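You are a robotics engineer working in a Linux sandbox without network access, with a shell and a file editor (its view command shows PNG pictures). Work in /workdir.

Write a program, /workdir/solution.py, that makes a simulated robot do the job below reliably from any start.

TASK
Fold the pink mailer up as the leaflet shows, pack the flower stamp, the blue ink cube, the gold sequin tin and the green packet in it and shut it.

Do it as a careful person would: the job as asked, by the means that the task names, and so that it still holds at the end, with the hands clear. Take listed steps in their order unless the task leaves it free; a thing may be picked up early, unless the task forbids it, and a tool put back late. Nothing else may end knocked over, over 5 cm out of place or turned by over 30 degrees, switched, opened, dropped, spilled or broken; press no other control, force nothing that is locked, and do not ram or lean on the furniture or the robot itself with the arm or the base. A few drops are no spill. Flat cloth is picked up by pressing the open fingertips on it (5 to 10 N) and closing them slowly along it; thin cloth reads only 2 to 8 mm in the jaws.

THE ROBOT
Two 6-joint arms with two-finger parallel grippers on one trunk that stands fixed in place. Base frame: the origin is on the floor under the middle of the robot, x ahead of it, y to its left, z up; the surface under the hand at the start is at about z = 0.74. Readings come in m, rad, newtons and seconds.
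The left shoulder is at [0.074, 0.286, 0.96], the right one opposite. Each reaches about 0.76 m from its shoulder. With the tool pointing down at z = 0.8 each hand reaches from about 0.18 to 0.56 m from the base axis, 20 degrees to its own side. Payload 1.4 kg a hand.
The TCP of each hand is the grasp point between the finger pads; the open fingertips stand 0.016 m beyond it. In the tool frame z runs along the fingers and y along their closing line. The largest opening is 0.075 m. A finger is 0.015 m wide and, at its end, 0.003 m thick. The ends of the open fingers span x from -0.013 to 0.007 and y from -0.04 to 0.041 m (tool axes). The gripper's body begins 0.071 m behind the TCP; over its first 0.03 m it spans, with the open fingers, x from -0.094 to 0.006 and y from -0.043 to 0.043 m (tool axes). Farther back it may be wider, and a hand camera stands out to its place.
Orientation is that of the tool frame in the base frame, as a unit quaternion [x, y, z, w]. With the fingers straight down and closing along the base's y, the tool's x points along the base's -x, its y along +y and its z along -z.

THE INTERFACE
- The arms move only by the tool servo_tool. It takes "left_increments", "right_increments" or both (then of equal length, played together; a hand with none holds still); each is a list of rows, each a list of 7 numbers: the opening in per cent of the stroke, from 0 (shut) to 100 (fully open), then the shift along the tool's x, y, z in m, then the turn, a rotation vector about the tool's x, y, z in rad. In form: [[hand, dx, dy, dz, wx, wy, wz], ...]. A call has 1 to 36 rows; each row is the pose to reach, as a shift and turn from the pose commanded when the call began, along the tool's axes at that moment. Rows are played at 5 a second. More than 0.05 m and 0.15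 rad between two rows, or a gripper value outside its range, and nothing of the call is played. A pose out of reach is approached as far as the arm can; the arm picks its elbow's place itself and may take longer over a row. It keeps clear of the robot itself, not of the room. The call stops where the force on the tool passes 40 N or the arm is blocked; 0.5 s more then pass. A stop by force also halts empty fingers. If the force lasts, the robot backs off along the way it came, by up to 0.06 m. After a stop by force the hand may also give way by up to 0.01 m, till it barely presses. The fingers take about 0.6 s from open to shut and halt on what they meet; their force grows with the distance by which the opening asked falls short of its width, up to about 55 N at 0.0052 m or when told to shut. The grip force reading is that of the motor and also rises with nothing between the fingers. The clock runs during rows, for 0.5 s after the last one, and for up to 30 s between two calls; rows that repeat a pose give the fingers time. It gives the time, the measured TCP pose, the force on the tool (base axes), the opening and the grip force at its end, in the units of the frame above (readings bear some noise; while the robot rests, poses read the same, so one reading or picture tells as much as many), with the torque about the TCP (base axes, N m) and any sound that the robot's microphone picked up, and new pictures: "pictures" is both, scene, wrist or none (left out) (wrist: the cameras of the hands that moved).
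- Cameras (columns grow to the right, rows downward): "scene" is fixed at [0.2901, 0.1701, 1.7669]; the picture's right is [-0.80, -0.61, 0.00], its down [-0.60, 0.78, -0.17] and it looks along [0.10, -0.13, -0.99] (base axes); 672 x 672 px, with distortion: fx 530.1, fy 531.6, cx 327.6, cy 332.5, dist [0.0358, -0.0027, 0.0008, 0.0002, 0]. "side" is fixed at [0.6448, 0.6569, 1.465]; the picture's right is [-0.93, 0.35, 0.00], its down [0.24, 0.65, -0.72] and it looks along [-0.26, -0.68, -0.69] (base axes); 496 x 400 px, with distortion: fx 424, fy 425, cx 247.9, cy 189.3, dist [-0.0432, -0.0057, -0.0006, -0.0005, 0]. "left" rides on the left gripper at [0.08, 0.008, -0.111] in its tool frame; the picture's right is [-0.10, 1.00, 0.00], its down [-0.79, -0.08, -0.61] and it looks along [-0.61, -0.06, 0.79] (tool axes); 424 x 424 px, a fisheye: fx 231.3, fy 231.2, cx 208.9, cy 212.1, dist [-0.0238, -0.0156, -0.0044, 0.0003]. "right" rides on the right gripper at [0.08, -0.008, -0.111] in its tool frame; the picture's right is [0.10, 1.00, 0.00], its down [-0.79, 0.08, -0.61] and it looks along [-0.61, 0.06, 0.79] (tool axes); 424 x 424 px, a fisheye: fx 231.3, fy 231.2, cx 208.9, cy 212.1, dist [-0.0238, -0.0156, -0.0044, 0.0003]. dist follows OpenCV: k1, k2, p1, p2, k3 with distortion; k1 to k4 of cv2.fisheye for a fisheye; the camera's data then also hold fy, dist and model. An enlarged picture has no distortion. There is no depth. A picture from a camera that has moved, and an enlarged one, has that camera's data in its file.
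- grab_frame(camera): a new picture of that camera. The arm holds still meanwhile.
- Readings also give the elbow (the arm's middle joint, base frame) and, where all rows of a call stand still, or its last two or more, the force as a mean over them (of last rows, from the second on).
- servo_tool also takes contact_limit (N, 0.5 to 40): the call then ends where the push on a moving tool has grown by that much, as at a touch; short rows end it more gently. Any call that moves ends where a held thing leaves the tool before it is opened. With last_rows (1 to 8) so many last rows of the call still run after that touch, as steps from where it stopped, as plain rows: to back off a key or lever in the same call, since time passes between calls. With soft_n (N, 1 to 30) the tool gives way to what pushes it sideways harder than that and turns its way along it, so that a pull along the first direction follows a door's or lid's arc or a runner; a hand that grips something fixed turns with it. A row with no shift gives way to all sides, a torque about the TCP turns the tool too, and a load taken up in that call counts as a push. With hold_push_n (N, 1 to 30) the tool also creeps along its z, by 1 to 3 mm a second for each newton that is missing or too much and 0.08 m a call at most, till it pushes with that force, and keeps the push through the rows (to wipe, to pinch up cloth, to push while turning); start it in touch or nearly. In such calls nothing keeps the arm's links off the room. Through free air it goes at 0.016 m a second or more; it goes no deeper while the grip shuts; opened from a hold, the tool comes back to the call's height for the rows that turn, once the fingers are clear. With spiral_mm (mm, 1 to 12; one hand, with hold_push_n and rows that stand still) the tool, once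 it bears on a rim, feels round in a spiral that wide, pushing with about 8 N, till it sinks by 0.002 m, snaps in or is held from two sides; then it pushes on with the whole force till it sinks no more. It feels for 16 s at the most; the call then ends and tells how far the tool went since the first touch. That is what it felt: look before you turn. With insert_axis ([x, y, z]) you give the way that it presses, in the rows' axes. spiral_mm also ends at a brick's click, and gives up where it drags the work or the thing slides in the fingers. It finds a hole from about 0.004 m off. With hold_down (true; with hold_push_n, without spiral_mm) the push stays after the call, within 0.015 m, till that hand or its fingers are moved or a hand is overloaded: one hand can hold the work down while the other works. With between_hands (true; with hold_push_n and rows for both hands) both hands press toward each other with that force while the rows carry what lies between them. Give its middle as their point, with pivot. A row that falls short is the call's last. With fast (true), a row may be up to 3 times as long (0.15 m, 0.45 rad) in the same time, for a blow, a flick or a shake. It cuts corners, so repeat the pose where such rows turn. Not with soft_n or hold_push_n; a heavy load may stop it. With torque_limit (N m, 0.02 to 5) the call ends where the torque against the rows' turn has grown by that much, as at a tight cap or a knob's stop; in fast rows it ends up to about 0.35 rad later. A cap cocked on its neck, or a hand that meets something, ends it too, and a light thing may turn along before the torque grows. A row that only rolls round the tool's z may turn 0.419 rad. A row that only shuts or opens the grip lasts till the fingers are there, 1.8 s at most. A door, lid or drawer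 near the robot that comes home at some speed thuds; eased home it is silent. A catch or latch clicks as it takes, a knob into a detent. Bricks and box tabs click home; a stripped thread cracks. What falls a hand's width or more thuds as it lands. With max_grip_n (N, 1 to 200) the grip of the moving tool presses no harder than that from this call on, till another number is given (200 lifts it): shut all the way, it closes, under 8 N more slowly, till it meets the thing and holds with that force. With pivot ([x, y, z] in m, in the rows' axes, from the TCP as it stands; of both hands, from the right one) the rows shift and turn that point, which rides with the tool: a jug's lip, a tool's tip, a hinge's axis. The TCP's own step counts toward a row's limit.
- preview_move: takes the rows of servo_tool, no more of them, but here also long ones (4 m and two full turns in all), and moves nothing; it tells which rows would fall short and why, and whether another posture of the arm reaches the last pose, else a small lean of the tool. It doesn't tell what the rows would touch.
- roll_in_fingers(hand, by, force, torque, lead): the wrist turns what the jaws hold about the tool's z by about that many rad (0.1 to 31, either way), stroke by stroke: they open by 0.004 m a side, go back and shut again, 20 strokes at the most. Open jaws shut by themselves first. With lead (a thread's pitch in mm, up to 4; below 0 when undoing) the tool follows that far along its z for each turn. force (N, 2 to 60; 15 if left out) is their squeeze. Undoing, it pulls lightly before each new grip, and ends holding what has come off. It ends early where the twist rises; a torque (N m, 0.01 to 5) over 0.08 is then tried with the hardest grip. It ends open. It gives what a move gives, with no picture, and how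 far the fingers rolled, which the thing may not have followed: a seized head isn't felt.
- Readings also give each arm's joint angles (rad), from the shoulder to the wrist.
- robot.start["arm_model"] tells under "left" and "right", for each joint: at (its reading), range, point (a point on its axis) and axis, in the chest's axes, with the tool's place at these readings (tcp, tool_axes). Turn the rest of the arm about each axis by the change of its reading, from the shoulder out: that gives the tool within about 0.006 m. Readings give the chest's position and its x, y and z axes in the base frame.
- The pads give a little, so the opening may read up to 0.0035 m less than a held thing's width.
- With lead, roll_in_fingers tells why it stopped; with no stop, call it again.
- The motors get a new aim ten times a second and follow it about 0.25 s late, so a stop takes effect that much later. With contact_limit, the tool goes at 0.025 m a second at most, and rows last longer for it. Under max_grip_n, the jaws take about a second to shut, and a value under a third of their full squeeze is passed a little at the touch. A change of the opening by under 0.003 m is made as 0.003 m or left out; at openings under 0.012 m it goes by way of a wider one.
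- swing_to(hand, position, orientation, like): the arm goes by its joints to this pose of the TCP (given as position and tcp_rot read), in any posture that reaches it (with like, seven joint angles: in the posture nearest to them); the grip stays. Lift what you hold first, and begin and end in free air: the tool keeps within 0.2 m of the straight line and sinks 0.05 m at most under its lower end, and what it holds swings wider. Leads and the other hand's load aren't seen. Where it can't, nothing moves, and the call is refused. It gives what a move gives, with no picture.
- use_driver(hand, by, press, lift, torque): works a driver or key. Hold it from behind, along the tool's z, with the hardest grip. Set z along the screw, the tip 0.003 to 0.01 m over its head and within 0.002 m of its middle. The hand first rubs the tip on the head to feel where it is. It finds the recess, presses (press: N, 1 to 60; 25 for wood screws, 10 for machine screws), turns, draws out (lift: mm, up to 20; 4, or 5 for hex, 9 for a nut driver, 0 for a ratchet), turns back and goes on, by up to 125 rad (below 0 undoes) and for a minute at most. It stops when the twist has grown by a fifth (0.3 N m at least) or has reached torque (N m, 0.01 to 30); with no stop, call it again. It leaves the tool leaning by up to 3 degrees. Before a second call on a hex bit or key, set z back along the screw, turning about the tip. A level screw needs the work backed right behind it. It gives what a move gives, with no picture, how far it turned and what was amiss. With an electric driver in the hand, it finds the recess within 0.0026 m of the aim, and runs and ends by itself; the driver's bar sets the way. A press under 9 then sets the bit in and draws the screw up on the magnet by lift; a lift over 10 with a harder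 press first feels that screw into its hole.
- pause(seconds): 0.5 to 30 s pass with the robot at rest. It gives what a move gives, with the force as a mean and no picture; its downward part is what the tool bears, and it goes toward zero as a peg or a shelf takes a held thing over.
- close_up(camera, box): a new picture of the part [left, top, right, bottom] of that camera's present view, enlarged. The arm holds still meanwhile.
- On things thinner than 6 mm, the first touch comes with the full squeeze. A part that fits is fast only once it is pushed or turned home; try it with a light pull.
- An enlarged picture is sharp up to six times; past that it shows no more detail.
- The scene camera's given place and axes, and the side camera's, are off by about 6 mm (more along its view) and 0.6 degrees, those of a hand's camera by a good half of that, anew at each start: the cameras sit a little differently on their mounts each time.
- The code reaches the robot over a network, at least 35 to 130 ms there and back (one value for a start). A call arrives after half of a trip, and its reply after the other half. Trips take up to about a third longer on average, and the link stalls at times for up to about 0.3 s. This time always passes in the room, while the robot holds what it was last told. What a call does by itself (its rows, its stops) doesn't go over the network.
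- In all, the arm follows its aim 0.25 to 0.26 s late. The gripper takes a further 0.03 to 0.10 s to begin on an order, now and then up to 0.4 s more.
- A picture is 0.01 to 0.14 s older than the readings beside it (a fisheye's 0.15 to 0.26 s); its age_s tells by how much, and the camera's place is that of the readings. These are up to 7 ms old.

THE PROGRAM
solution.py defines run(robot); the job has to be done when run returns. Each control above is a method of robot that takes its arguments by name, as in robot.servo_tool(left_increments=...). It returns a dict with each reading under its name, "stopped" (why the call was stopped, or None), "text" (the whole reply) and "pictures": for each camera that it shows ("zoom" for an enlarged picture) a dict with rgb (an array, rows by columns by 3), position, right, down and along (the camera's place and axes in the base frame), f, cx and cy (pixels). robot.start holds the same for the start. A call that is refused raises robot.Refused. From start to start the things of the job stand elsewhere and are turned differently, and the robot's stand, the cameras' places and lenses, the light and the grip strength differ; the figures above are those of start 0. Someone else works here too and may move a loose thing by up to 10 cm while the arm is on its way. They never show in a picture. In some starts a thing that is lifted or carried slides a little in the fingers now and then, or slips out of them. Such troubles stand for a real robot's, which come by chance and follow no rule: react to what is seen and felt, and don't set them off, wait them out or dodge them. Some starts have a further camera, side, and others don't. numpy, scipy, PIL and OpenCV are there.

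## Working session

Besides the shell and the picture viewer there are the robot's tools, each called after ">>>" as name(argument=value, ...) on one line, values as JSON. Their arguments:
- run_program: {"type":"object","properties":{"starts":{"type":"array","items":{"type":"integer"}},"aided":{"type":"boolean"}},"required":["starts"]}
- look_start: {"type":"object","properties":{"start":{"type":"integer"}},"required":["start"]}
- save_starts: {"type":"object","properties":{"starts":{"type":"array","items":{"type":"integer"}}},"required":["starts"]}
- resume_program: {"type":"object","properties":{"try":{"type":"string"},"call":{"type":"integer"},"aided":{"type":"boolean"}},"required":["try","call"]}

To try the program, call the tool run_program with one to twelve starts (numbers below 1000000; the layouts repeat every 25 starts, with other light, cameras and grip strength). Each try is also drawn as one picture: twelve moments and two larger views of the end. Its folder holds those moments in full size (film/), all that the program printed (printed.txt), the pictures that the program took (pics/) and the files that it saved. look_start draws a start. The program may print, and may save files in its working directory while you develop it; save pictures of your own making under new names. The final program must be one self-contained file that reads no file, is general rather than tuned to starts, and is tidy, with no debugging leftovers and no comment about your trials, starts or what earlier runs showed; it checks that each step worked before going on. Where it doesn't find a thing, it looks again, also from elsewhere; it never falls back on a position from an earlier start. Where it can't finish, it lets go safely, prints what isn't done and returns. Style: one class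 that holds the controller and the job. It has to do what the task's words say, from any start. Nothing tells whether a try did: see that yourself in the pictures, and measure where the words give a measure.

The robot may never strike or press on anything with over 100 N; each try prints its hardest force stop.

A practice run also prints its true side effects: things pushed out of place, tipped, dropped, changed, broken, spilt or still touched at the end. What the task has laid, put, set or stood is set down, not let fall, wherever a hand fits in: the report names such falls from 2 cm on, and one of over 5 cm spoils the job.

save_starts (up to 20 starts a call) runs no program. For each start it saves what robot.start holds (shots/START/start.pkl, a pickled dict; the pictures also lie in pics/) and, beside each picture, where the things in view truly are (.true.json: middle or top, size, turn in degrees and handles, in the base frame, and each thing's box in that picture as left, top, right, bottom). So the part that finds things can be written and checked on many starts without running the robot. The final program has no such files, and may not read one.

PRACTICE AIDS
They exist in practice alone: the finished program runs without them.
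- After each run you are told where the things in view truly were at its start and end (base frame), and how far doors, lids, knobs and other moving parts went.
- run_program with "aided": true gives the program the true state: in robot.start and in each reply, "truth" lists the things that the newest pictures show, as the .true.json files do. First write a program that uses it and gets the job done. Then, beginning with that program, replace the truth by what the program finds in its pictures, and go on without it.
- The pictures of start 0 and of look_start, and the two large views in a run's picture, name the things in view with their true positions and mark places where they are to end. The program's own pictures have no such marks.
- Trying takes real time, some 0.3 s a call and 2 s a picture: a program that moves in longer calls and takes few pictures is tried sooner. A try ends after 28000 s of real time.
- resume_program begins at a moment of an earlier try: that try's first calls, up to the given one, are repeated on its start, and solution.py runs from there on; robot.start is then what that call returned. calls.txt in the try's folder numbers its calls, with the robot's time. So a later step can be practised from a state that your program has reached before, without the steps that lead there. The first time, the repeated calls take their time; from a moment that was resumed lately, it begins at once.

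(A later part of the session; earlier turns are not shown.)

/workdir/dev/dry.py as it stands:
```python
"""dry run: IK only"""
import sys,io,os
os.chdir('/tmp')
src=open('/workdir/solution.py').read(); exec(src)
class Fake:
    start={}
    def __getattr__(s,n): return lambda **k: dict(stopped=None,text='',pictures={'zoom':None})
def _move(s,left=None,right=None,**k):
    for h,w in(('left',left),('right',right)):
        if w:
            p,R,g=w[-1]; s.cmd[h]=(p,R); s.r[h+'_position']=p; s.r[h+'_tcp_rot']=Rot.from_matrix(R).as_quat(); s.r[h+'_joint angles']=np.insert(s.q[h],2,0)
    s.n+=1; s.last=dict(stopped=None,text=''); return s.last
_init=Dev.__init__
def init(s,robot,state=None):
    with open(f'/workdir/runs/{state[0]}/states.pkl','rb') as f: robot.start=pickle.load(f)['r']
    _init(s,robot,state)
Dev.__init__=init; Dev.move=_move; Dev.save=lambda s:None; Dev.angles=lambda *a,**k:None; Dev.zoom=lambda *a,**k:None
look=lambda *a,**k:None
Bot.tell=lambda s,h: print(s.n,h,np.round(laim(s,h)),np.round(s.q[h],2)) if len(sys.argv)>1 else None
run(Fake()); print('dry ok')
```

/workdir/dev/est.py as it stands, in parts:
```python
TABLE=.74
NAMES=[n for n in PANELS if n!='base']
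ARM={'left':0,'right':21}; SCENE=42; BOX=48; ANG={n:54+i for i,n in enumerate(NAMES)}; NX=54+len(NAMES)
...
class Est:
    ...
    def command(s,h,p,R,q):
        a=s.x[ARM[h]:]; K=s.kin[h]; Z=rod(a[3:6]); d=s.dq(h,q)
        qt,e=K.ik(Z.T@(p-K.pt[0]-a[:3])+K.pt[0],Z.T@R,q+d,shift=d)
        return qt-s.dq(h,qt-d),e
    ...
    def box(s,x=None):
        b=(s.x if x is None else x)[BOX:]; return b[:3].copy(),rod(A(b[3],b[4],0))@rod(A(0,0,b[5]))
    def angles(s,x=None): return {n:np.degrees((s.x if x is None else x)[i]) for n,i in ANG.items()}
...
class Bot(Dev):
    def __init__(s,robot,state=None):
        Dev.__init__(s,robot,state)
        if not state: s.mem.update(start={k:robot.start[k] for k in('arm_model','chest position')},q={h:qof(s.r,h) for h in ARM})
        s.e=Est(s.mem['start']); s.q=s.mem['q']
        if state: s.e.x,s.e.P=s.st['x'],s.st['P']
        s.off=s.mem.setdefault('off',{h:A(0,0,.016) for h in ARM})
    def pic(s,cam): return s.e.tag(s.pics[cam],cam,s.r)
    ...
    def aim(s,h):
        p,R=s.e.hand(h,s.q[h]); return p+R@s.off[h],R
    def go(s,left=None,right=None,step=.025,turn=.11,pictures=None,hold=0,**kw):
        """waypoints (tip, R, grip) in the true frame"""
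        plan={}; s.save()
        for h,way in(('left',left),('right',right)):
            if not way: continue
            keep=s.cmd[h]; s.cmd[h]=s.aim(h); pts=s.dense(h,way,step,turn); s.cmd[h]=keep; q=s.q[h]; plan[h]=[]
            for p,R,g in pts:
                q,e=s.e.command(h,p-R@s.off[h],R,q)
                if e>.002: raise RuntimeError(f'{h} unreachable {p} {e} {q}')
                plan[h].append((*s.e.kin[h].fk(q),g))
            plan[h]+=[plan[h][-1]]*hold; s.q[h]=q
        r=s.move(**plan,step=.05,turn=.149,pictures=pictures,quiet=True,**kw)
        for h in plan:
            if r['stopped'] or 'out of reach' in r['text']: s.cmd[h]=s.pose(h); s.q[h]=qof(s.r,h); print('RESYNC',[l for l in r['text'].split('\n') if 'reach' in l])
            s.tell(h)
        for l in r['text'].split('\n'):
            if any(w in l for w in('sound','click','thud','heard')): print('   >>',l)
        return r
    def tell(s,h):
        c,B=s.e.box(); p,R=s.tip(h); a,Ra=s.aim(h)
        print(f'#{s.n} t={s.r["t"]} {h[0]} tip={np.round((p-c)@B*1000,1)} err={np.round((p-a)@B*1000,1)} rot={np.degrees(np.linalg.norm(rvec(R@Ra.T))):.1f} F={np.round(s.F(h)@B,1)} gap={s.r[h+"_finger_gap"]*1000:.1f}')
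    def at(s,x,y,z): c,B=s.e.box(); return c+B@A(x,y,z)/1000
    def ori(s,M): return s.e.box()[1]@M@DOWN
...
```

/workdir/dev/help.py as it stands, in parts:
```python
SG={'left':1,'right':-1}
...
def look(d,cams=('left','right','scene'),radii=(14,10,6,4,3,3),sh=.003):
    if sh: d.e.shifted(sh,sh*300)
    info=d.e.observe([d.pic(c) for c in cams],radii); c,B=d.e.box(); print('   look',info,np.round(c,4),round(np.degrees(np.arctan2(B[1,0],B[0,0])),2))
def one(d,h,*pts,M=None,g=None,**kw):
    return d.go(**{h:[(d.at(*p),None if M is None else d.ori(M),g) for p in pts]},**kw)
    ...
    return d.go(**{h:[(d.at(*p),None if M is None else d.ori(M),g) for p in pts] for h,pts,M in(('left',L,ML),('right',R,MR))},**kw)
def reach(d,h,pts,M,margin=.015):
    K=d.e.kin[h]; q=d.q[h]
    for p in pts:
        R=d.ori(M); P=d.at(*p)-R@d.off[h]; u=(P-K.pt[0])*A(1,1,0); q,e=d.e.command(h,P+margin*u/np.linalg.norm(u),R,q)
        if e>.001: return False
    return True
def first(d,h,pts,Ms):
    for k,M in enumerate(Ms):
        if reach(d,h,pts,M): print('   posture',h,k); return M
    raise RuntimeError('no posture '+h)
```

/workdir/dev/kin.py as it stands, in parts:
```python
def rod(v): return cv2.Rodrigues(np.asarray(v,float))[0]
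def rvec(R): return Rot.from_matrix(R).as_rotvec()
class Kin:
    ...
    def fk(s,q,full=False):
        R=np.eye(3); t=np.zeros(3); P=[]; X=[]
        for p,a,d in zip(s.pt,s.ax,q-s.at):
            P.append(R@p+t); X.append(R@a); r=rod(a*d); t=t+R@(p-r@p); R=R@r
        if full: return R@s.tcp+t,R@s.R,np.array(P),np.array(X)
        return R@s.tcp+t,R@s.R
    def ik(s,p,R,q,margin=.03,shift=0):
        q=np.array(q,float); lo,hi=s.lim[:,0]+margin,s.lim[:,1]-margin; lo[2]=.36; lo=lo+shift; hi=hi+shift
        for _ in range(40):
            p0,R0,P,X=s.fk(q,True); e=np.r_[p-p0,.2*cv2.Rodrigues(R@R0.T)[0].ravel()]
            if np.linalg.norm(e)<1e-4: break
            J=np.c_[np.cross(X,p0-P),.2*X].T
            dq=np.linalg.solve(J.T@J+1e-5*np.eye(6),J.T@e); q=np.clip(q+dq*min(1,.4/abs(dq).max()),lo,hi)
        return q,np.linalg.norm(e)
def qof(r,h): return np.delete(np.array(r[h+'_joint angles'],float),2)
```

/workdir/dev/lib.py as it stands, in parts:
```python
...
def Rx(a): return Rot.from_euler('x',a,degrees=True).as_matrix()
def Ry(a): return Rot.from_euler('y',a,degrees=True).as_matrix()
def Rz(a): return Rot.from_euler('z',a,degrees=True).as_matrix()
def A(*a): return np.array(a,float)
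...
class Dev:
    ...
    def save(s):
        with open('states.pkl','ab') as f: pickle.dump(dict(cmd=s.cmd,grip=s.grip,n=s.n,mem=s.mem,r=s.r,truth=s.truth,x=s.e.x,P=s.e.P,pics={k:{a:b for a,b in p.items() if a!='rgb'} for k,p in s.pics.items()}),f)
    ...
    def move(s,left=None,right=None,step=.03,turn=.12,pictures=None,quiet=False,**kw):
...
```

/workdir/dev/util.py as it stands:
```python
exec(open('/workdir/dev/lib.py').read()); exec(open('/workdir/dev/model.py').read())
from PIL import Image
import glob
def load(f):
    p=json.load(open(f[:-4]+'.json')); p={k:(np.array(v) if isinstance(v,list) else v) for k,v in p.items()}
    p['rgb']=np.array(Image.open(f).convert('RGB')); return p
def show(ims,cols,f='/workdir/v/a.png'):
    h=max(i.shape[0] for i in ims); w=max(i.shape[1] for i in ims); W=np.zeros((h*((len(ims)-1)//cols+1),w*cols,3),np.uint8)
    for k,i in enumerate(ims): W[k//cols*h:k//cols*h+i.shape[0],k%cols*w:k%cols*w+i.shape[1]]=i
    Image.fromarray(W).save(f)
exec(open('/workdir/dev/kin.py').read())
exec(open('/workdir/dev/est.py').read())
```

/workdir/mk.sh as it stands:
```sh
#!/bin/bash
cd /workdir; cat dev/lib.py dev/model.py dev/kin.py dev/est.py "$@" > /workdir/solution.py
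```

View /workdir/v/a.png

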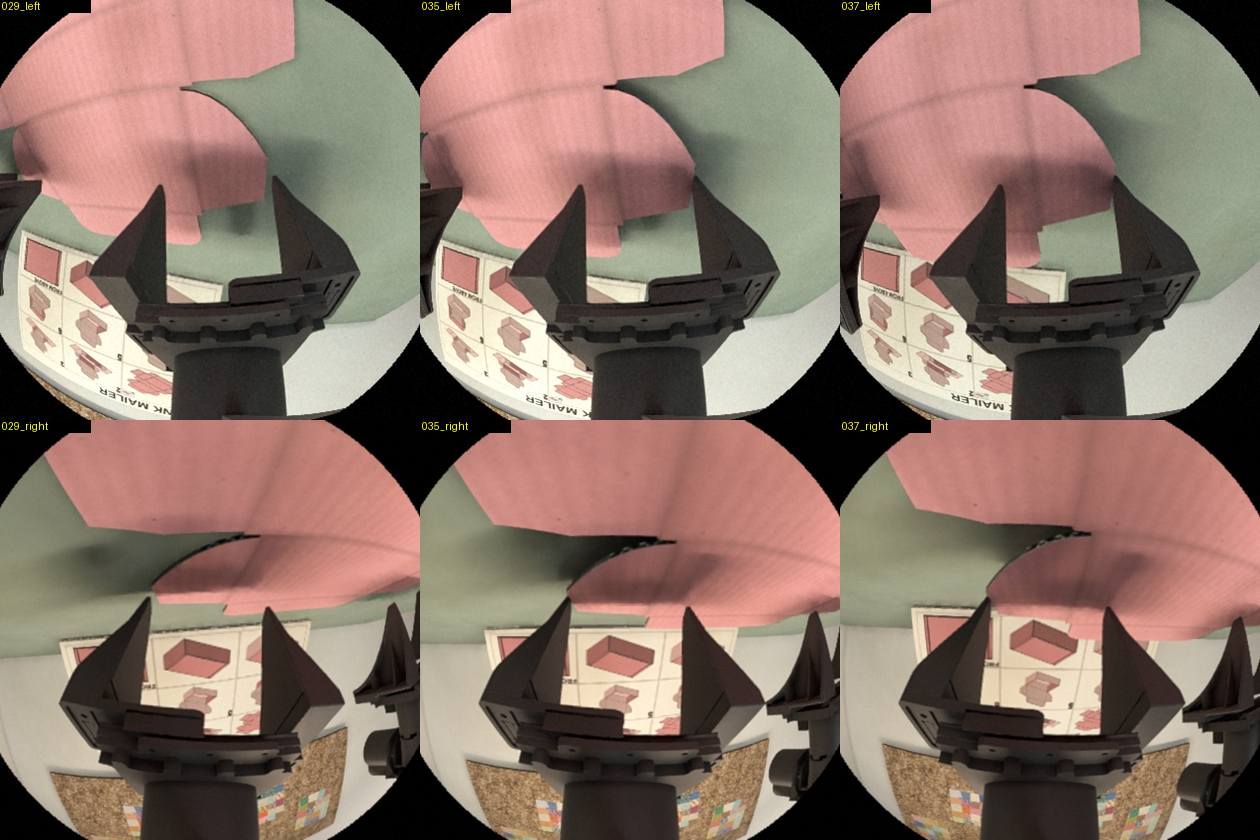

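```bash
cd /workdir; cat > dev/e12.py <<'E'
def run(robot):
    d=Bot(robot,('022_start12',18)); O='back lid tuck wingL'; h='left'
    d.off[h]=A(.006,0,.016); X=188; L=53; Y0=87.4; a=20
    def pose(phi,dz,gap=None):
        f=np.radians(phi); I=A(X,Y0-a,3); E=A(X,Y0+L*np.cos(f)+1.5*np.sin(f),1.5+L*np.sin(f)-1.5*np.cos(f)); u=E-I; g=gap or np.linalg.norm(u); u/=np.linalg.norm(u)
        return I+u*g/2+A(0,0,dz), np.degrees(np.arctan2(u[2],u[1]))
    for P in range(0,50,4):
        if all(reach(d,h,[pose(f,0)[0]],Rx(pose(f,0)[1])@Ry(-P),.008) for f in(0,30,65)): break
    print('pitch',P)
    def way(phi,dz,g,gap=None): p,psi=pose(phi,dz,gap); return (d.at(*p),d.ori(Rx(psi)@Ry(-P)),g)
    d.go(left=[way(0,50,100,77)],right=[(d.at(-20,-170,120),)],hold=1,pictures='both'); look(d,sh=.01)
    d.go(left=[way(0,10,100,77)],hold=1,pictures='wrist'); look(d,[h],(4,3,3),0)
    d.go(left=[way(0,-4,100,77)],step=.004,hold=1)
    d.go(left=[way(0,-4,0)],hold=5,max_grip_n=5,pictures='wrist'); d.angles(O)
    for f in(5,12,25,40,52,65):
        d.go(left=[way(f,-4-f/10,0)],turn=.03,pictures='wrist'); d.angles(O); print(d.r['left_grasp_force'])
    d.go(left=[way(65,10,100)],hold=3,pictures='wrist',max_grip_n=200); d.angles(O)
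    d.save()
E
./mk.sh dev/help.py dev/e12.py; python3 dev/dry.py v
```

```text
pitch 28
19 left [188. 106.  51.] [0.14 0.78 1.46 0.4  1.7  0.26]
19 right [ -20. -170.  120.] [0.48 0.42 1.78 0.59 1.35 0.52]
20 left [188. 106.  11.] [0.14 0.86 1.49 0.28 1.7  0.26]
21 left [188. 106.  -3.] [0.14 0.89 1.5  0.25 1.7  0.26]
22 left [188. 104.  -2.] [0.14 0.89 1.5  0.25 1.7  0.27]
23 left [188. 104.  -1.] [0.17 0.9  1.47 0.28 1.77 0.26]
0.1
24 left [188. 103.   2.] [0.2  0.91 1.43 0.33 1.86 0.25]
0.1
25 left [188. 102.   6.] [0.26 0.96 1.33 0.43 2.03 0.25]
0.1
26 left [188.  98.  11.] [0.33 1.05 1.19 0.57 2.22 0.25]
0.1
27 left [188.  94.  14.] [0.38 1.16 1.03 0.7  2.37 0.26]
0.1
28 left [188.  89.  15.] [0.43 1.32 0.77 0.9  2.54 0.29]
0.1
29 left [188.  89.  36.] [0.43 1.28 0.76 0.95 2.54 0.29]
dry ok
```

>>> resume_program(try="022_start12", call=18, aided=true)

```text
start 12: the program ran to its end; ended at 54 s after 11 calls; force stops 0; side effects: swap box lid is still touched; picture: runs/025_start12/film.png
truly, at the start (base frame, m): pink mailer middle [0.445, 0.045, 0.741], turned -89.0 degrees; flower stamp middle [0.395, -0.292, 0.757], turned -95.0 degrees; pink mailer inside top [0.449, 0.045, 0.743], turned -89.0 degrees; blue ink cube middle [0.467, -0.305, 0.757], turned -109.0 degrees; gold sequin tin middle [0.54, -0.319, 0.757], turned -101.0 degrees; green packet middle [0.611, -0.332, 0.757], turned -97.0 degrees; pink mailer front wall middle [0.353, 0.043, 0.741], turned to 0.0 degrees (shut 90.0, open 0.0); pink mailer right front ear middle [0.357, -0.08, 0.741], turned to -0.0 degrees (shut 90.0, open 0.0); pink mailer left front ear middle [0.351, 0.165, 0.741], turned to -0.0 degrees (shut 90.0, open 0.0); pink mailer right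 outer wall middle [0.449, -0.085, 0.741], turned to 0.0 degrees (shut 90.0, open 0.0); pink mailer left outer wall middle [0.442, 0.175, 0.741], turned to 0.0 degrees (shut 90.0, open 0.0); swap goods board middle [0.503, -0.312, 0.744], turned -101.0 degrees; pink mailer right inner wall middle [0.45, -0.154, 0.741], turned to 0.0 degrees (shut 90.0, open 0.0); pink mailer right wall top middle [0.449, -0.12, 0.741], turned to 0.0 degrees (shut 90.0, open 0.0); pink mailer left wall top middle [0.441, 0.21, 0.741], turned to 0.0 degrees (shut 90.0, open 0.0); pink mailer left inner wall middle [0.441, 0.244, 0.741], turned to 0.0 degrees (shut 90.0, open 0.0)
truly, at the end (base frame, m): pink mailer middle [0.401, 0.122, 0.742], turned -82.0 degrees; flower stamp middle [0.395, -0.292, 0.757], turned -95.0 degrees; pink mailer inside top [0.405, 0.123, 0.743], turned -82.0 degrees; blue ink cube middle [0.467, -0.305, 0.757], turned -109.0 degrees; gold sequin tin middle [0.54, -0.319, 0.757], turned -101.0 degrees; green packet middle [0.611, -0.332, 0.757], turned -97.0 degrees; pink mailer left lid wing middle [0.57, 0.256, 0.742], turned to 1.3 degrees (shut 90.0, open 0.0); pink mailer lid middle [0.584, 0.147, 0.741], turned to 0.0 degrees (shut 90.0, open 0.0); pink mailer left back ear middle [0.476, 0.256, 0.742], turned to 0.1 degrees (shut 90.0, open 0.0); pink mailer back wall middle [0.493, 0.134, 0.742], turned to -0.1 degrees (shut 90.0, open 0.0); pink mailer tuck flap middle [0.671, 0.158, 0.742], turned to 0.2 degrees (shut 90.0, open 0.0); pink mailer right wall top middle [0.423, -0.041, 0.742], turned to 0.1 degrees (shut 90.0, open 0.0); pink mailer right inner wall middle [0.427, -0.075, 0.742], turned to 0.1 degrees (shut 90.0, open 0.0);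 pink mailer right outer wall middle [0.418, -0.007, 0.742], turned to -0.0 degrees (shut 90.0, open 0.0); pink mailer right front ear middle [0.326, -0.011, 0.742], turned to 0.0 degrees (shut 90.0, open 0.0); pink mailer right lid wing middle [0.599, 0.037, 0.742], turned to 0.1 degrees (shut 90.0, open 0.0)
truly, parts that move: pink mailer front wall turns from 90 (shut) to 0 (open) degrees: 0 at the start, 0 to 0 on the way, 0 at the end; pink mailer right front ear turns from 90 (shut) to 0 (open) degrees: -0 at the start, -0 to -0 on the way, 0 at the end; pink mailer left front ear turns from 90 (shut) to 0 (open) degrees: -0 at the start, -0 to -0 on the way, 0 at the end; pink mailer right outer wall turns from 90 (shut) to 0 (open) degrees: 0 at the start, 0 to 0 on the way, -0 at the end; pink mailer left outer wall turns from 90 (shut) to 0 (open) degrees: 0 at the start, 0 to 0 on the way, 0 at the end; pink mailer right inner wall turns from 90 (shut) to 0 (open) degrees: 0 at the start, 0 to 0.1 on the way, 0.1 at the end; pink mailer right wall top turns from 90 (shut) to 0 (open) degrees: 0 at the start, 0 to 0.1 on the way, 0.1 at the end; pink mailer left wall top turns from 90 (shut) to 0 (open) degrees: 0 at the start, 0 to 0.1 on the way, 0.1 at the end
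pitch 28
#19 t=37.1 l tip=[186.4 106.3  49.1] err=[-1.6  0.4 -2.3] rot=0.3 F=[-0.2  1.3  0.2] gap=75.0
#19 t=37.1 r tip=[ -19.1 -170.1  117.7] err=[ 0.9 -0.1 -2.3] rot=0.6 F=[ 1.6  0.5 -0.7] gap=0.0
   look [(158, 151), (459, 388), (488, 274)] [0.3962 0.1171 0.74  ] 5.88
#20 t=38.5 l tip=[187.6 105.6  11.5] err=[-0.4 -0.3  0.1] rot=0.1 F=[0.2 0.5 0.6] gap=75.0
   look [(153, 136)] [0.3963 0.1171 0.74  ] 5.89
#21 t=40.1 l tip=[186.7 105.5   0.1] err=[-1.3 -0.4  2.7] rot=0.4 F=[-6.1 -0.1 11.2] gap=75.0
#22 t=41.9 l tip=[188.3 104.1   0.2] err=[0.3 0.2 2.7] rot=0.2 F=[-3.5  1.9  8.6] gap=68.9
   ang: back=-0.0 lid=0.0 tuck=0.1 wingL=0.2 | [0.397, 0.117, 0.742] 6.0 0
#23 t=43.6 l tip=[190.7 103.3   2.1] err=[ 2.8 -0.5  2.7] rot=0.9 F=[-2.9  0.9 10.9] gap=65.5
   ang: back=-0.0 lid=0.0 tuck=0.1 wingL=1.8 | [0.398, 0.116, 0.742] 6.0 0
4.8
#24 t=44.9 l tip=[191.5 100.9   4.1] err=[ 3.5 -2.5  2.2] rot=1.1 F=[-2.7  1.1  8.4] gap=52.4
   ang: back=-0.0 lid=0.0 tuck=0.1 wingL=1.4 | [0.399, 0.118, 0.742] 6.0 0
0.0
#25 t=46.9 l tip=[192.2  98.8   6.7] err=[ 4.3 -3.   0.4] rot=1.3 F=[ 1.3 -1.4  2.7] gap=22.4
   ang: back=-0.0 lid=0.0 tuck=0.1 wingL=1.4 | [0.401, 0.121, 0.742] 7.0 0
0.7
#26 t=48.9 l tip=[187.9  97.6   7.6] err=[-0.1 -0.6 -3.1] rot=0.3 F=[-1.3  0.5  0.5] gap=0.0
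   ang: back=-0.0 lid=0.0 tuck=0.1 wingL=1.4 | [0.401, 0.123, 0.742] 8.0 0
26.8
#27 t=50.6 l tip=[187.8  93.3  11.2] err=[-0.2 -1.  -2.3] rot=0.3 F=[-0.4  0.2  0.3] gap=0.0
   ang: back=-0.0 lid=0.0 tuck=0.1 wingL=1.4 | [0.401, 0.123, 0.742] 8.0 0
26.6
#28 t=52.4 l tip=[188.   89.3  12.9] err=[-0.   0.  -2.5] rot=0.4 F=[-1.8  1.3  1. ] gap=0.0
   ang: back=-0.0 lid=0.0 tuck=0.1 wingL=1.4 | [0.401, 0.123, 0.742] 8.0 0
26.6
#29 t=53.8 l tip=[187.6  91.9  33.9] err=[-0.4  2.6 -2.1] rot=0.8 F=[ 1.6 -1.7 -0.8] gap=75.0
   ang: back=-0.1 lid=0.0 tuck=0.2 wingL=1.3 | [0.401, 0.122, 0.742] 8.0 0
```

```bash
cd /workdir; P=runs/025_start12/pics; python3 - <<'E'
from PIL import Image
import glob
fs=sorted(glob.glob('/workdir/runs/025_start12/pics/*left.png'))[1:5]
W=Image.new('RGB',(1200,800))
for i,f in enumerate(fs):
    W.paste(Image.open(f).crop((150,140,300,240)).resize((600,400),Image.LANCZOS),(i%2*600,i//2*400))
W.save('/workdir/v/a.png'); print(fs)
E
```

```text
['/workdir/runs/025_start12/pics/029_left.png', '/workdir/runs/025_start12/pics/031_left.png', '/workdir/runs/025_start12/pics/032_left.png', '/workdir/runs/025_start12/pics/034_left.png']
```

View /workdir/v/a.png

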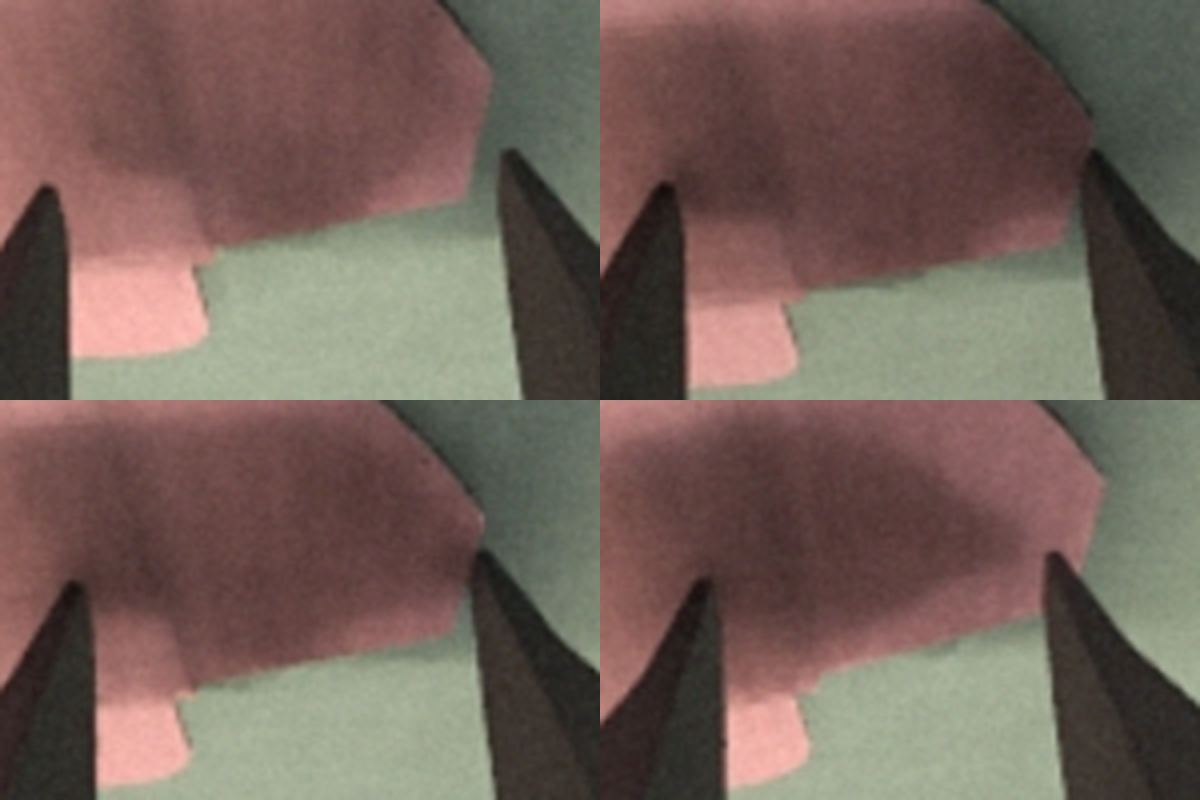

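```bash
cd /workdir; python3 - <<'E'
import re
s=open('dev/est.py').read()
a=s.index("    def go(s,left=None"); b=s.index("    def tell(s,h):")
new='''    def path(s,h,way,step,turn):
        p,R=s.aim(h); g=s.grip[h]; F=s.force[h]; out=[]
        for w in way:
            w=tuple(w)+(None,)*(4-len(w)); p1,R1,g1,F1=[a if b is None else b for a,b in zip((p,R,g,F),w)]
            rv=rvec(R.T@R1); n=max(1,int(np.ceil(max(np.linalg.norm(p1-p)/step,np.linalg.norm(rv)/turn,np.linalg.norm(F1-F)/4)-1e-6)))
            for t in np.arange(1,n+1)/n: out.append((p+(p1-p)*t,R@rod(rv*t),g+(g1-g)*t,F+(F1-F)*t))
            p,R,g,F=p1,R1,g1,F1
        return out
    def go(s,left=None,right=None,step=.025,turn=.11,pictures=None,hold=0,**kw):
        """waypoints (tip, R, grip, force) in the true frame"""
        plan={}; s.save()
        for h,way in(('left',left),('right',right)):
            if not way: continue
            q=s.q[h]; plan[h]=[]; K=s.e.kin[h]
            for p,R,g,F in s.path(h,way,step,turn):
                q,e=s.e.command(h,p-R@s.off[h],R,q)
                if e>.002: raise RuntimeError(f'{h} unreachable {p} {e} {q}')
                p0,R0,P,X=K.fk(q,True); tau=np.cross(X,p0+R0@s.off[h]-P)@F
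                plan[h].append((*K.fk(q+tau/STIFF),g))
            plan[h]+=[plan[h][-1]]*hold; s.q[h]=q; s.force[h]=F
        r=s.move(**plan,step=.05,turn=.149,pictures=pictures,quiet=True,**kw)
        for h in plan:
            if r['stopped'] or 'out of reach' in r['text']: s.cmd[h]=s.pose(h); s.q[h]=qof(s.r,h); s.force[h]=np.zeros(3); print('RESYNC',[l for l in r['text'].split('\\n') if 'reach' in l])
            s.tell(h)
        for l in r['text'].split('\\n'):
            if any(w in l for w in('sound','click','thud','heard')): print('   >>',l)
        return r
'''
s=s[:a]+new+s[b:]
s=s.replace("        s.off=s.mem.setdefault('off',{h:A(0,0,.016) for h in ARM})","        s.off=s.mem.setdefault('off',{h:A(0,0,.016) for h in ARM}); s.force=s.mem.setdefault('force',{h:np.zeros(3) for h in ARM})")
s=s.replace("TABLE=.74\n","TABLE=.74; STIFF=A(180,250,90,11.5,15.5,8)\n")
open('dev/est.py','w').write(s)
h=open('dev/help.py').read()
a=h.index("def one(d"); b=h.index("def reach(")
h=h[:a]+'''def W(d,p=None,M=None,g=None,F=None):
    return (None if p is None else d.at(*p),None if M is None else d.ori(M),g,None if F is None else d.e.box()[1]@A(*F))
def one(d,h,*pts,M=None,g=None,F=None,**kw):
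    return d.go(**{h:[W(d,p,M,g,F) for p in pts]},**kw)
def two(d,L,R,ML=None,MR=None,g=None,**kw):
    return d.go(**{h:[W(d,p,M,g) for p in pts] for h,pts,M in(('left',L,ML),('right',R,MR))},**kw)
def azim(d,h,p):
    v=(d.at(*p)-d.e.kin[h].pt[0])@d.e.box()[1]; return np.degrees(np.arctan2(v[1],v[0]))
'''+h[b:]
open('dev/help.py','w').write(h)
E
cat > dev/e13.py <<'E'
def run(robot):
    d=Bot(robot,('022_start12',18)); O='back lid tuck bearL wingL'; h='left'
    d.off[h]=A(0,.0375,.016); d.off['right']=A(.006,0,.016); X=87; H=(-15,-40)
    ML=first(d,h,[(X,155,-3),(X,95,60)],[Rx(-11)@Ry(-p) for p in range(0,50,4)])
    MR=first(d,'right',[(*H,0),(*H,50)],[Rz(azim(d,'right',(*H,0)))@Ry(-p) for p in range(10,50,4)])
    d.go(left=[W(d,(X,155,50),ML,100)],right=[W(d,(*H,50),MR,100)],hold=1,pictures='both'); look(d,sh=.01)
    d.go(left=[W(d,(X,155,10))],right=[W(d,(*H,10))],hold=1,pictures='wrist'); look(d,SG,(4,3,3),0)
    d.go(left=[W(d,(X,154.5,-2))],right=[W(d,(*H,1))],step=.004,hold=1)
    d.go(right=[W(d,F=(0,0,-20))],hold=1,pictures='wrist'); d.angles(O)
    def arc(a,dn=0): a=np.radians(a); return (X,94.8+57*np.cos(a),57*np.sin(a)-dn)
    one(d,h,(X,151.8,-2),F=(0,-5,0),hold=1)
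    one(d,h,(X,151.8,4),step=.001,pictures='wrist'); d.angles(O)
    for a,f in((12,5),(25,4),(40,3),(55,3),(70,3)):
        one(d,h,arc(a),F=(0,-f,0),step=.004,pictures='wrist'); d.angles(O)
    one(d,h,(X,160,60),F=(0,0,0),pictures='both'); d.angles(O)
    d.save()
E
./mk.sh dev/help.py dev/e13.py; python3 dev/dry.py v
```

```text
   posture left 0
   posture right 0
19 left [ 87. 155.  50.] [0.06 0.8  1.38 0.91 1.43 0.2 ]
19 right [-15. -40.  50.] [ 0.85  1.08  0.87  1.03  1.55 -0.05]
20 left [ 87. 155.  10.] [0.06 0.87 1.43 0.8  1.43 0.2 ]
20 right [-15. -40.  10.] [ 0.85  1.13  0.94  0.91  1.55 -0.05]
21 left [ 87. 155.  -2.] [0.06 0.9  1.43 0.77 1.43 0.2 ]
21 right [-15. -40.   1.] [ 0.85  1.14  0.95  0.89  1.55 -0.05]
22 right [-15. -40.   1.] [ 0.85  1.14  0.95  0.89  1.55 -0.05]
23 left [ 87. 152.  -2.] [0.07 0.9  1.43 0.77 1.43 0.2 ]
24 left [ 87. 152.   4.] [0.07 0.89 1.43 0.78 1.43 0.2 ]
25 left [ 87. 151.  12.] [0.07 0.87 1.42 0.8  1.43 0.21]
26 left [ 87. 146.  24.] [0.08 0.85 1.41 0.84 1.44 0.22]
27 left [ 87. 138.  37.] [0.1  0.83 1.38 0.87 1.44 0.23]
28 left [ 87. 127.  47.] [0.12 0.83 1.36 0.91 1.44 0.26]
29 left [ 87. 114.  54.] [0.15 0.83 1.33 0.93 1.44 0.29]
30 left [ 87. 160.  60.] [0.05 0.79 1.37 0.94 1.43 0.19]
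dry ok
```

>>> resume_program(try="022_start12", call=18, aided=true)

```text
start 12: the program ran to its end; ended at 53 s after 12 calls; force stops 0; side effects: swap box is still touched; picture: runs/026_start12/film.png
truly, at the start (base frame, m): pink mailer middle [0.445, 0.045, 0.741], turned -89.0 degrees; flower stamp middle [0.395, -0.292, 0.757], turned -95.0 degrees; pink mailer inside top [0.449, 0.045, 0.743], turned -89.0 degrees; blue ink cube middle [0.467, -0.305, 0.757], turned -109.0 degrees; gold sequin tin middle [0.54, -0.319, 0.757], turned -101.0 degrees; green packet middle [0.611, -0.332, 0.757], turned -97.0 degrees; pink mailer front wall middle [0.353, 0.043, 0.741], turned to 0.0 degrees (shut 90.0, open 0.0); pink mailer right front ear middle [0.357, -0.08, 0.741], turned to -0.0 degrees (shut 90.0, open 0.0); pink mailer left front ear middle [0.351, 0.165, 0.741], turned to -0.0 degrees (shut 90.0, open 0.0); pink mailer right outer wall middle [0.449, -0.085, 0.741], turned to 0.0 degrees (shut 90.0, open 0.0); pink mailer left outer wall middle [0.442, 0.175, 0.741], turned to 0.0 degrees (shut 90.0, open 0.0); swap goods board middle [0.503, -0.312, 0.744], turned -101.0 degrees; pink mailer right inner wall middle [0.45, -0.154, 0.741], turned to 0.0 degrees (shut 90.0, open 0.0); pink mailer right wall top middle [0.449, -0.12, 0.741], turned to 0.0 degrees (shut 90.0, open 0.0); pink mailer left wall top middle [0.441, 0.21, 0.741], turned to 0.0 degrees (shut 90.0, open 0.0); pink mailer left inner wall middle [0.441, 0.244, 0.741], turned to 0.0 degrees (shut 90.0, open 0.0)
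truly, at the end (base frame, m): pink mailer middle [0.396, 0.117, 0.741], turned -84.0 degrees; flower stamp middle [0.395, -0.292, 0.757], turned -95.0 degrees; pink mailer inside top [0.4, 0.117, 0.743], turned -84.0 degrees; blue ink cube middle [0.467, -0.305, 0.757], turned -109.0 degrees; gold sequin tin middle [0.54, -0.319, 0.757], turned -101.0 degrees; green packet middle [0.611, -0.332, 0.757], turned -97.0 degrees; pink mailer left back ear middle [0.474, 0.248, 0.746], turned to 10.0 degrees (shut 90.0, open 0.0); pink mailer front wall middle [0.304, 0.107, 0.742], turned to 0.0 degrees (shut 90.0, open 0.0); pink mailer right outer wall middle [0.41, -0.012, 0.741], turned to 0.0 degrees (shut 90.0, open 0.0); pink mailer right front ear middle [0.318, -0.015, 0.742], turned to 0.0 degrees (shut 90.0, open 0.0); pink mailer back wall middle [0.488, 0.127, 0.741], turned to 0.0 degrees (shut 90.0, open 0.0); pink mailer left outer wall middle [0.382, 0.246, 0.741], turned to 0.0 degrees (shut 90.0, open 0.0); pink mailer left wall top middle [0.378, 0.281, 0.742], turned to 0.1 degrees (shut 90.0, open 0.0); pink mailer right wall top middle [0.414, -0.047, 0.742], turned to 0.1 degrees (shut 90.0, open 0.0); pink mailer left lid wing middle [0.568, 0.247, 0.742], turned to 0.0 degrees (shut 90.0, open 0.0); pink mailer right back ear middle [0.5, 0.005, 0.742], turned to 0.1 degrees (shut 90.0, open 0.0)
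truly, parts that move: pink mailer front wall turns from 90 (shut) to 0 (open) degrees: 0 at the start, 0 to 0 on the way, 0 at the end; pink mailer right front ear turns from 90 (shut) to 0 (open) degrees: -0 at the start, -0 to -0 on the way, 0 at the end; pink mailer left front ear turns from 90 (shut) to 0 (open) degrees: -0 at the start, -0 to -0 on the way, 0 at the end; pink mailer right outer wall turns from 90 (shut) to 0 (open) degrees: 0 at the start, 0 to 0 on the way, 0 at the end; pink mailer left outer wall turns from 90 (shut) to 0 (open) degrees: 0 at the start, 0 to 0 on the way, 0 at the end; pink mailer right inner wall turns from 90 (shut) to 0 (open) degrees: 0 at the start, 0 to 0.1 on the way, 0.1 at the end; pink mailer right wall top turns from 90 (shut) to 0 (open) degrees: 0 at the start, 0 to 0.1 on the way, 0.1 at the end; pink mailer left wall top turns from 90 (shut) to 0 (open) degrees: 0 at the start, 0 to 0.1 on the way, 0.1 at the end
   posture left 0
   posture right 0
#19 t=37.2 l tip=[ 88.1 155.2  45.4] err=[ 1.1  0.2 -4.6] rot=0.4 F=[0.3 1.1 0.2] gap=75.0
#19 t=37.2 r tip=[-16.9 -39.2  47. ] err=[-1.9  0.8 -3. ] rot=0.1 F=[-0.4 -1.  -0.5] gap=74.5
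   look [(316, 249), (405, 299), (490, 300)] [0.3959 0.1172 0.74  ] 5.88
#20 t=38.6 l tip=[ 85.2 156.    7.7] err=[-1.8  1.  -2.3] rot=0.3 F=[-0.7  0.6  0.5] gap=75.0
#20 t=38.6 r tip=[-16.5 -40.    6.8] err=[-1.5 -0.  -3.2] rot=0.2 F=[1.4 0.5 0.8] gap=74.5
   look [(294, 206), (393, 237)] [0.3958 0.1172 0.74  ] 5.9
#21 t=40.3 l tip=[ 85.  155.   -1.1] err=[-2.   0.5  0.9] rot=0.3 F=[-1.1  0.3  6.3] gap=75.0
#21 t=40.3 r tip=[-16.  -39.9   2.3] err=[-1.   0.1  1.3] rot=0.2 F=[-0.4 -1.1  6.6] gap=74.5
#22 t=42.0 r tip=[-20.5 -45.2  -8.1] err=[-5.5 -5.2 -9.1] rot=0.9 F=[ 2.   0.7 29.4] gap=74.5
   ang: back=-0.0 bearL=0.1 wingL=0.0 | [0.396, 0.117, 0.741] 6.0 0
#23 t=43.2 l tip=[ 85.5 149.1  -1.1] err=[-1.5 -2.7  0.9] rot=0.2 F=[-0.7  5.1  6.6] gap=75.0
#24 t=45.2 l tip=[ 86.  148.8   2. ] err=[-1. -3. -2.] rot=0.2 F=[-1.2  5.6 -0.1] gap=75.0
   ang: back=0.0 bearL=2.0 wingL=0.0 | [0.396, 0.117, 0.741] 6.0 0
#25 t=46.2 l tip=[ 85.9 148.1   8.6] err=[-1.1 -2.4 -3.3] rot=0.4 F=[ 0.3  5.  -0. ] gap=75.0
   ang: back=0.0 bearL=8.1 wingL=0.0 | [0.396, 0.117, 0.741] 6.0 0
#26 t=47.6 l tip=[ 86.  145.7  20.9] err=[-1.  -0.8 -3.2] rot=0.3 F=[ 2.8  3.6 -0.3] gap=75.0
   ang: back=0.0 bearL=20.8 wingL=0.0 | [0.396, 0.117, 0.741] 6.0 0
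#27 t=49.0 l tip=[ 85.6 131.7  33. ] err=[-1.4 -6.7 -3.7] rot=1.4 F=[ 1.9 -0.6 -1.3] gap=75.0
   ang: back=0.0 bearL=10.0 wingL=0.0 | [0.396, 0.117, 0.741] 6.0 0
#28 t=50.3 l tip=[ 88.6 117.   42.5] err=[  1.7 -10.5  -4.2] rot=1.9 F=[ 0.   1.1 -0.6] gap=75.0
   ang: back=0.0 bearL=10.0 wingL=0.0 | [0.396, 0.117, 0.741] 6.0 0
#29 t=51.7 l tip=[ 88.2 103.7  50.6] err=[  1.2 -10.6  -3. ] rot=2.0 F=[ 1.3 -0.  -1. ] gap=75.0
   ang: back=0.0 lid=-0.0 bearL=10.0 wingL=0.0 | [0.396, 0.117, 0.741] 6.0 0
#30 t=52.7 l tip=[ 85.9 160.6  56.7] err=[-1.1  0.6 -3.3] rot=0.3 F=[-1.8 -0.  -0.1] gap=75.0
   ang: back=0.0 lid=-0.0* bearL=10.0 wingL=0.0 | [0.396, 0.117, 0.741] 6.0 0
```

```bash
cd /workdir; cat > dev/e14.py <<'E'
def run(robot):
    d=Bot(robot,('026_start12',30)); O='back lid tuck bearL wingL'; h='left'
    d.off[h]=A(.006,.003,.016); X=106; r=X-61.5
    ML=Rx(-45)@Ry(-30)
    one(d,h,(X,165,30),M=ML,g=0); one(d,h,(X,160,5),(X,147,5),step=.008,pictures='wrist',hold=1); d.angles(O)
    one(d,h,(X,143,14),(X,136,24),step=.005,pictures='wrist'); d.angles(O)
    one(d,h,(X,120,14),(X,106,5),step=.005,pictures='wrist',hold=1); d.angles(O)
    one(d,h,(X,103,5),F=(0,-3,0),step=.005,pictures='wrist',hold=1); d.angles(O)
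    def arc(a,y,dn=-3): a=np.radians(a); return (61.5+r*np.cos(a)+dn*np.sin(a),y,1.5+r*np.sin(a)-dn*np.cos(a))
    for a in(8,20,35,50,65):
        one(d,h,arc(a,103),step=.004,pictures='wrist'); d.angles(O)
    one(d,h,arc(65,125,20),F=(0,0,0),pictures='both',hold=2); d.angles(O)
    d.save()
E
./mk.sh dev/help.py dev/e14.py; python3 dev/dry.py v
```

```text
31 left [106. 165.  30.] [-0.29  0.68  2.05 -0.15  0.85  0.29]
32 left [106. 147.   5.] [-0.24  0.75  2.07 -0.29  0.88  0.35]
33 left [106. 136.  24.] [-0.21  0.69  2.09 -0.26  0.89  0.38]
34 left [106. 106.   5.] [-0.13  0.75  2.11 -0.4   0.94  0.47]
35 left [106. 103.   5.] [-0.12  0.75  2.12 -0.41  0.95  0.47]
36 left [105. 103.  11.] [-0.12  0.73  2.12 -0.39  0.95  0.47]
37 left [102. 103.  20.] [-0.12  0.69  2.14 -0.37  0.95  0.47]
38 left [ 96. 103.  29.] [-0.12  0.65  2.17 -0.35  0.95  0.47]
39 left [ 88. 103.  37.] [-0.12  0.6   2.21 -0.34  0.95  0.47]
40 left [ 78. 103.  43.] [-0.12  0.56  2.25 -0.35  0.95  0.47]
41 left [ 98. 125.  33.] [-0.18  0.64  2.14 -0.28  0.91  0.41]
dry ok
```

>>> resume_program(try="026_start12", call=30, aided=true)

```text
start 12: the program ran to its end; ended at 69 s after 11 calls; force stops 0; side effects: swap box is still touched; swap box left back ear is still touched; picture: runs/027_start12/film.png
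truly, at the start (base frame, m): pink mailer middle [0.445, 0.045, 0.741], turned -89.0 degrees; flower stamp middle [0.395, -0.292, 0.757], turned -95.0 degrees; pink mailer inside top [0.449, 0.045, 0.743], turned -89.0 degrees; blue ink cube middle [0.467, -0.305, 0.757], turned -109.0 degrees; gold sequin tin middle [0.54, -0.319, 0.757], turned -101.0 degrees; green packet middle [0.611, -0.332, 0.757], turned -97.0 degrees; pink mailer front wall middle [0.353, 0.043, 0.741], turned to 0.0 degrees (shut 90.0, open 0.0); pink mailer right front ear middle [0.357, -0.08, 0.741], turned to -0.0 degrees (shut 90.0, open 0.0); pink mailer left front ear middle [0.351, 0.165, 0.741], turned to -0.0 degrees (shut 90.0, open 0.0); pink mailer right outer wall middle [0.449, -0.085, 0.741], turned to 0.0 degrees (shut 90.0, open 0.0); pink mailer left outer wall middle [0.442, 0.175, 0.741], turned to 0.0 degrees (shut 90.0, open 0.0); swap goods board middle [0.503, -0.312, 0.744], turned -101.0 degrees; pink mailer right inner wall middle [0.45, -0.154, 0.741], turned to 0.0 degrees (shut 90.0, open 0.0); pink mailer right wall top middle [0.449, -0.12, 0.741], turned to 0.0 degrees (shut 90.0, open 0.0); pink mailer left wall top middle [0.441, 0.21, 0.741], turned to 0.0 degrees (shut 90.0, open 0.0); pink mailer left inner wall middle [0.441, 0.244, 0.741], turned to 0.0 degrees (shut 90.0, open 0.0)
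truly, at the end (base frame, m): pink mailer middle [0.396, 0.117, 0.741], turned -84.0 degrees; flower stamp middle [0.395, -0.292, 0.757], turned -95.0 degrees; pink mailer inside top [0.4, 0.117, 0.743], turned -84.0 degrees; blue ink cube middle [0.467, -0.305, 0.757], turned -109.0 degrees; gold sequin tin middle [0.54, -0.319, 0.757], turned -101.0 degrees; green packet middle [0.611, -0.332, 0.757], turned -97.0 degrees; pink mailer left back ear middle [0.475, 0.236, 0.765], turned to 57.0 degrees (shut 90.0, open 0.0); pink mailer front wall middle [0.304, 0.107, 0.742], turned to 0.0 degrees (shut 90.0, open 0.0); pink mailer right outer wall middle [0.41, -0.012, 0.741], turned to 0.0 degrees (shut 90.0, open 0.0); pink mailer left lid wing middle [0.569, 0.246, 0.742], turned to 0.0 degrees (shut 90.0, open 0.0); pink mailer left outer wall middle [0.382, 0.246, 0.741], turned to 0.0 degrees (shut 90.0, open 0.0); pink mailer left wall top middle [0.378, 0.281, 0.742], turned to 0.1 degrees (shut 90.0, open 0.0); pink mailer right front ear middle [0.318, -0.015, 0.742], turned to 0.0 degrees (shut 90.0, open 0.0); pink mailer back wall middle [0.489, 0.127, 0.741], turned to 0.0 degrees (shut 90.0, open 0.0); pink mailer left inner wall middle [0.375, 0.315, 0.742], turned to 0.0 degrees (shut 90.0, open 0.0); pink mailer right wall top middle [0.413, -0.047, 0.742], turned to 0.1 degrees (shut 90.0, open 0.0)
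truly, parts that move: pink mailer front wall turns from 90 (shut) to 0 (open) degrees: 0 at the start, 0 to 0 on the way, 0 at the end; pink mailer right front ear turns from 90 (shut) to 0 (open) degrees: -0 at the start, -0 to -0 on the way, 0 at the end; pink mailer left front ear turns from 90 (shut) to 0 (open) degrees: -0 at the start, -0 to -0 on the way, 0 at the end; pink mailer right outer wall turns from 90 (shut) to 0 (open) degrees: 0 at the start, 0 to 0 on the way, 0 at the end; pink mailer left outer wall turns from 90 (shut) to 0 (open) degrees: 0 at the start, 0 to 0 on the way, 0 at the end; pink mailer right inner wall turns from 90 (shut) to 0 (open) degrees: 0 at the start, 0 to 0.1 on the way, 0.1 at the end; pink mailer right wall top turns from 90 (shut) to 0 (open) degrees: 0 at the start, 0 to 0.1 on the way, 0.1 at the end; pink mailer left wall top turns from 90 (shut) to 0 (open) degrees: 0 at the start, 0 to 0.1 on the way, 0.1 at the end
#31 t=54.9 l tip=[105.7 165.8  26.4] err=[-0.3  0.8 -3.6] rot=0.3 F=[0.3 0.4 0.3] gap=0.0
#32 t=56.9 l tip=[105.6 150.7  -1.4] err=[-0.4  3.7 -6.4] rot=1.4 F=[-0.4  4.1  2.4] gap=0.0
   ang: back=0.0 lid=-0.0* bearL=7.7 wingL=0.0 | [0.396, 0.117, 0.741] 6.0 0
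#33 t=58.5 l tip=[107.9 143.1  17.1] err=[ 2.   7.1 -6.9] rot=2.1 F=[0.8 5.5 1.9] gap=0.0
   ang: back=-0.0 lid=-0.0* bearL=28.4 wingL=0.0 | [0.396, 0.117, 0.741] 6.0 0
#34 t=60.9 l tip=[106.5 108.    1.8] err=[ 0.5  2.  -3.2] rot=0.4 F=[0.4 1.5 2.3] gap=0.0
   ang: back=0.0 lid=-0.0* bearL=57.0 wingL=0.0 | [0.396, 0.117, 0.741] 6.0 0
#35 t=61.8 l tip=[104.4 100.3   2.8] err=[-1.6 -2.7 -2.2] rot=0.5 F=[1.5 3.4 0.4] gap=0.0
   ang: back=0.0 lid=-0.0* bearL=63.4 wingL=0.0 | [0.396, 0.117, 0.741] 6.0 0
#36 t=62.8 l tip=[103.4 101.    5.5] err=[-1.7 -2.  -5.2] rot=0.3 F=[ 0.8  1.8 -2.2] gap=0.0
   ang: back=1.5 lid=-0.0* bearL=64.2 wingL=0.0 | [0.396, 0.117, 0.741] 6.0 0
#37 t=64.0 l tip=[ 99.9 103.2  13. ] err=[-2.4  0.2 -6.6] rot=1.0 F=[ 1.7  2.6 -1.9] gap=0.0
   ang: back=3.3 lid=-0.0* bearL=66.6 wingL=0.0 | [0.396, 0.117, 0.741] 6.0 0
#38 t=65.2 l tip=[ 95.7 101.9  23.8] err=[-0.5 -1.1 -5.6] rot=0.6 F=[ 0.8  1.1 -1.2] gap=0.0
   ang: back=1.3 lid=-0.0* bearL=81.5 wingL=0.0 | [0.396, 0.117, 0.741] 6.0 0
#39 t=66.4 l tip=[86.8 99.7 34.2] err=[-1.  -3.3 -3.3] rot=0.5 F=[ 1.   0.8 -0.2] gap=0.0
   ang: back=0.2 lid=-0.0* bearL=88.0 wingL=0.0 | [0.396, 0.117, 0.741] 6.0 0
#40 t=67.5 l tip=[75.4 98.  41. ] err=[-2.2 -5.  -2.1] rot=0.8 F=[ 0.9  1.5 -1.7] gap=0.0
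   ang: back=0.2 lid=-0.0* bearL=90.5 wingL=0.0 | [0.396, 0.117, 0.741] 6.0 0
#41 t=68.9 l tip=[100.1 123.6  32.2] err=[ 1.6 -1.4 -1.1] rot=0.5 F=[-0.6  0.5  0.5] gap=0.0
   ang: back=0.0 lid=-0.0* bearL=57.0 wingL=0.0 | [0.396, 0.117, 0.741] 6.0 0
```

```bash
cd /workdir; cat > /tmp/sag.py <<'E'
exec(open('/workdir/dev/util.py').read())
rows=[]
for f in sorted(glob.glob('/workdir/runs/*/states.pkl')):
    S=[]
    with open(f,'rb') as fh:
        while True:
            try: S.append(pickle.load(fh))
            except EOFError: break
    if not S or 'start' not in S[0]['mem']: continue
    e=Est(S[0]['mem']['start']); last={}
    for t in S:
        for h in ARM:
            q=qof(t['r'],h); F=np.array(t['r'][h+'_contact_force']); K=e.kin[h]
            if h in last and np.allclose(last[h],q,atol=2e-3): continue
            prev=last.get(h,q); last[h]=q
            qc,er=K.ik(*t['cmd'][h],q,margin=0)
            p,R=K.fk(q); pr=np.array(t['r'][h+'_position'])
            if er<1e-3 and pr[2]>.79 and np.linalg.norm(F)<2.2 and abs(q-qc).max()<.03: rows.append((f.split('/')[3][-2:],h,q-qc,e.load(h,q),np.sign(q-prev),(pr-t['cmd'][h][0])*1000,(pr-p)*1000))
for st in set(r[0] for r in rows):
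  for h in ARM:
    R=[r for r in rows if r[0]==st and r[1]==h]
    if len(R)<5: continue
    D=np.array([r[2] for r in R])*1000; G=np.array([r[3] for r in R]); Sg=np.array([r[4] for r in R])
    print(st,h,len(R),'mean',D.mean(0).round(1),'sd',D.std(0).round(1),'load',G.mean(0).round(2),G.std(0).round(2),'err',np.mean([r[5] for r in R],0).round(1),np.std([r[5] for r in R],0).round(1),'fk',np.abs([r[6] for r in R]).max())
    print('   dir coef',np.array([np.polyfit(Sg[:,j],D[:,j],1)[0] for j in range(6)]).round(1))
E
python3 /tmp/sag.py
```

```text
t7 left 21 mean [-1.6 -1.8 -0.9  3.   2.  -3.1] sd [2.9 3.1 4.  6.1 3.3 6.1] load [6.31 4.46 0.51 0.11] [1.53 0.44 0.19 0.09] err [0.5 0.8 0.5] [1.2 0.9 1.1] fk 0.866369556847435
   dir coef [ 1.6  2.1  3.5  3.4 -2.3 -2.6]
t7 right 35 mean [-0.9 -0.5  3.9 -4.6  0.8  0.5] sd [1.7 4.  4.7 3.8 3.7 4. ] load [9.41 4.59 0.26 0.11] [0.97 0.32 0.18 0.14] err [-0.2 -0.5 -0.7] [0.7 0.9 0.9] fk 0.7714550562023526
   dir coef [-1.2 -1.7  1.4 -0.8 -1.6 -3.1]
12 left 49 mean [ 0.1  0.7  3.7 -2.8  1.6  1. ] sd [1.6 3.7 7.1 9.  4.5 4.3] load [9.34 4.8  0.43 0.03] [1.25 0.4  0.24 0.08] err [-0.6  0.1 -1.2] [0.8 1.  1.8] fk 0.8011311853720615
   dir coef [-0.1 -0.7  0.1 -1.3 -0.8 -3.5]
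12 right 38 mean [ 2.   2.5 -0.1 -0.7  4.6  2.3] sd [2.1 5.6 7.2 5.1 3.8 3.8] load [10.25  5.16  0.56  0.06] [1.42 0.3  0.28 0.08] err [-0.3  0.1 -1.3] [1.2 0.7 1.7] fk 0.7404519062316206
   dir coef [-0.1 -0.7 -0.1  0.9 -2.3 -3.2]
```

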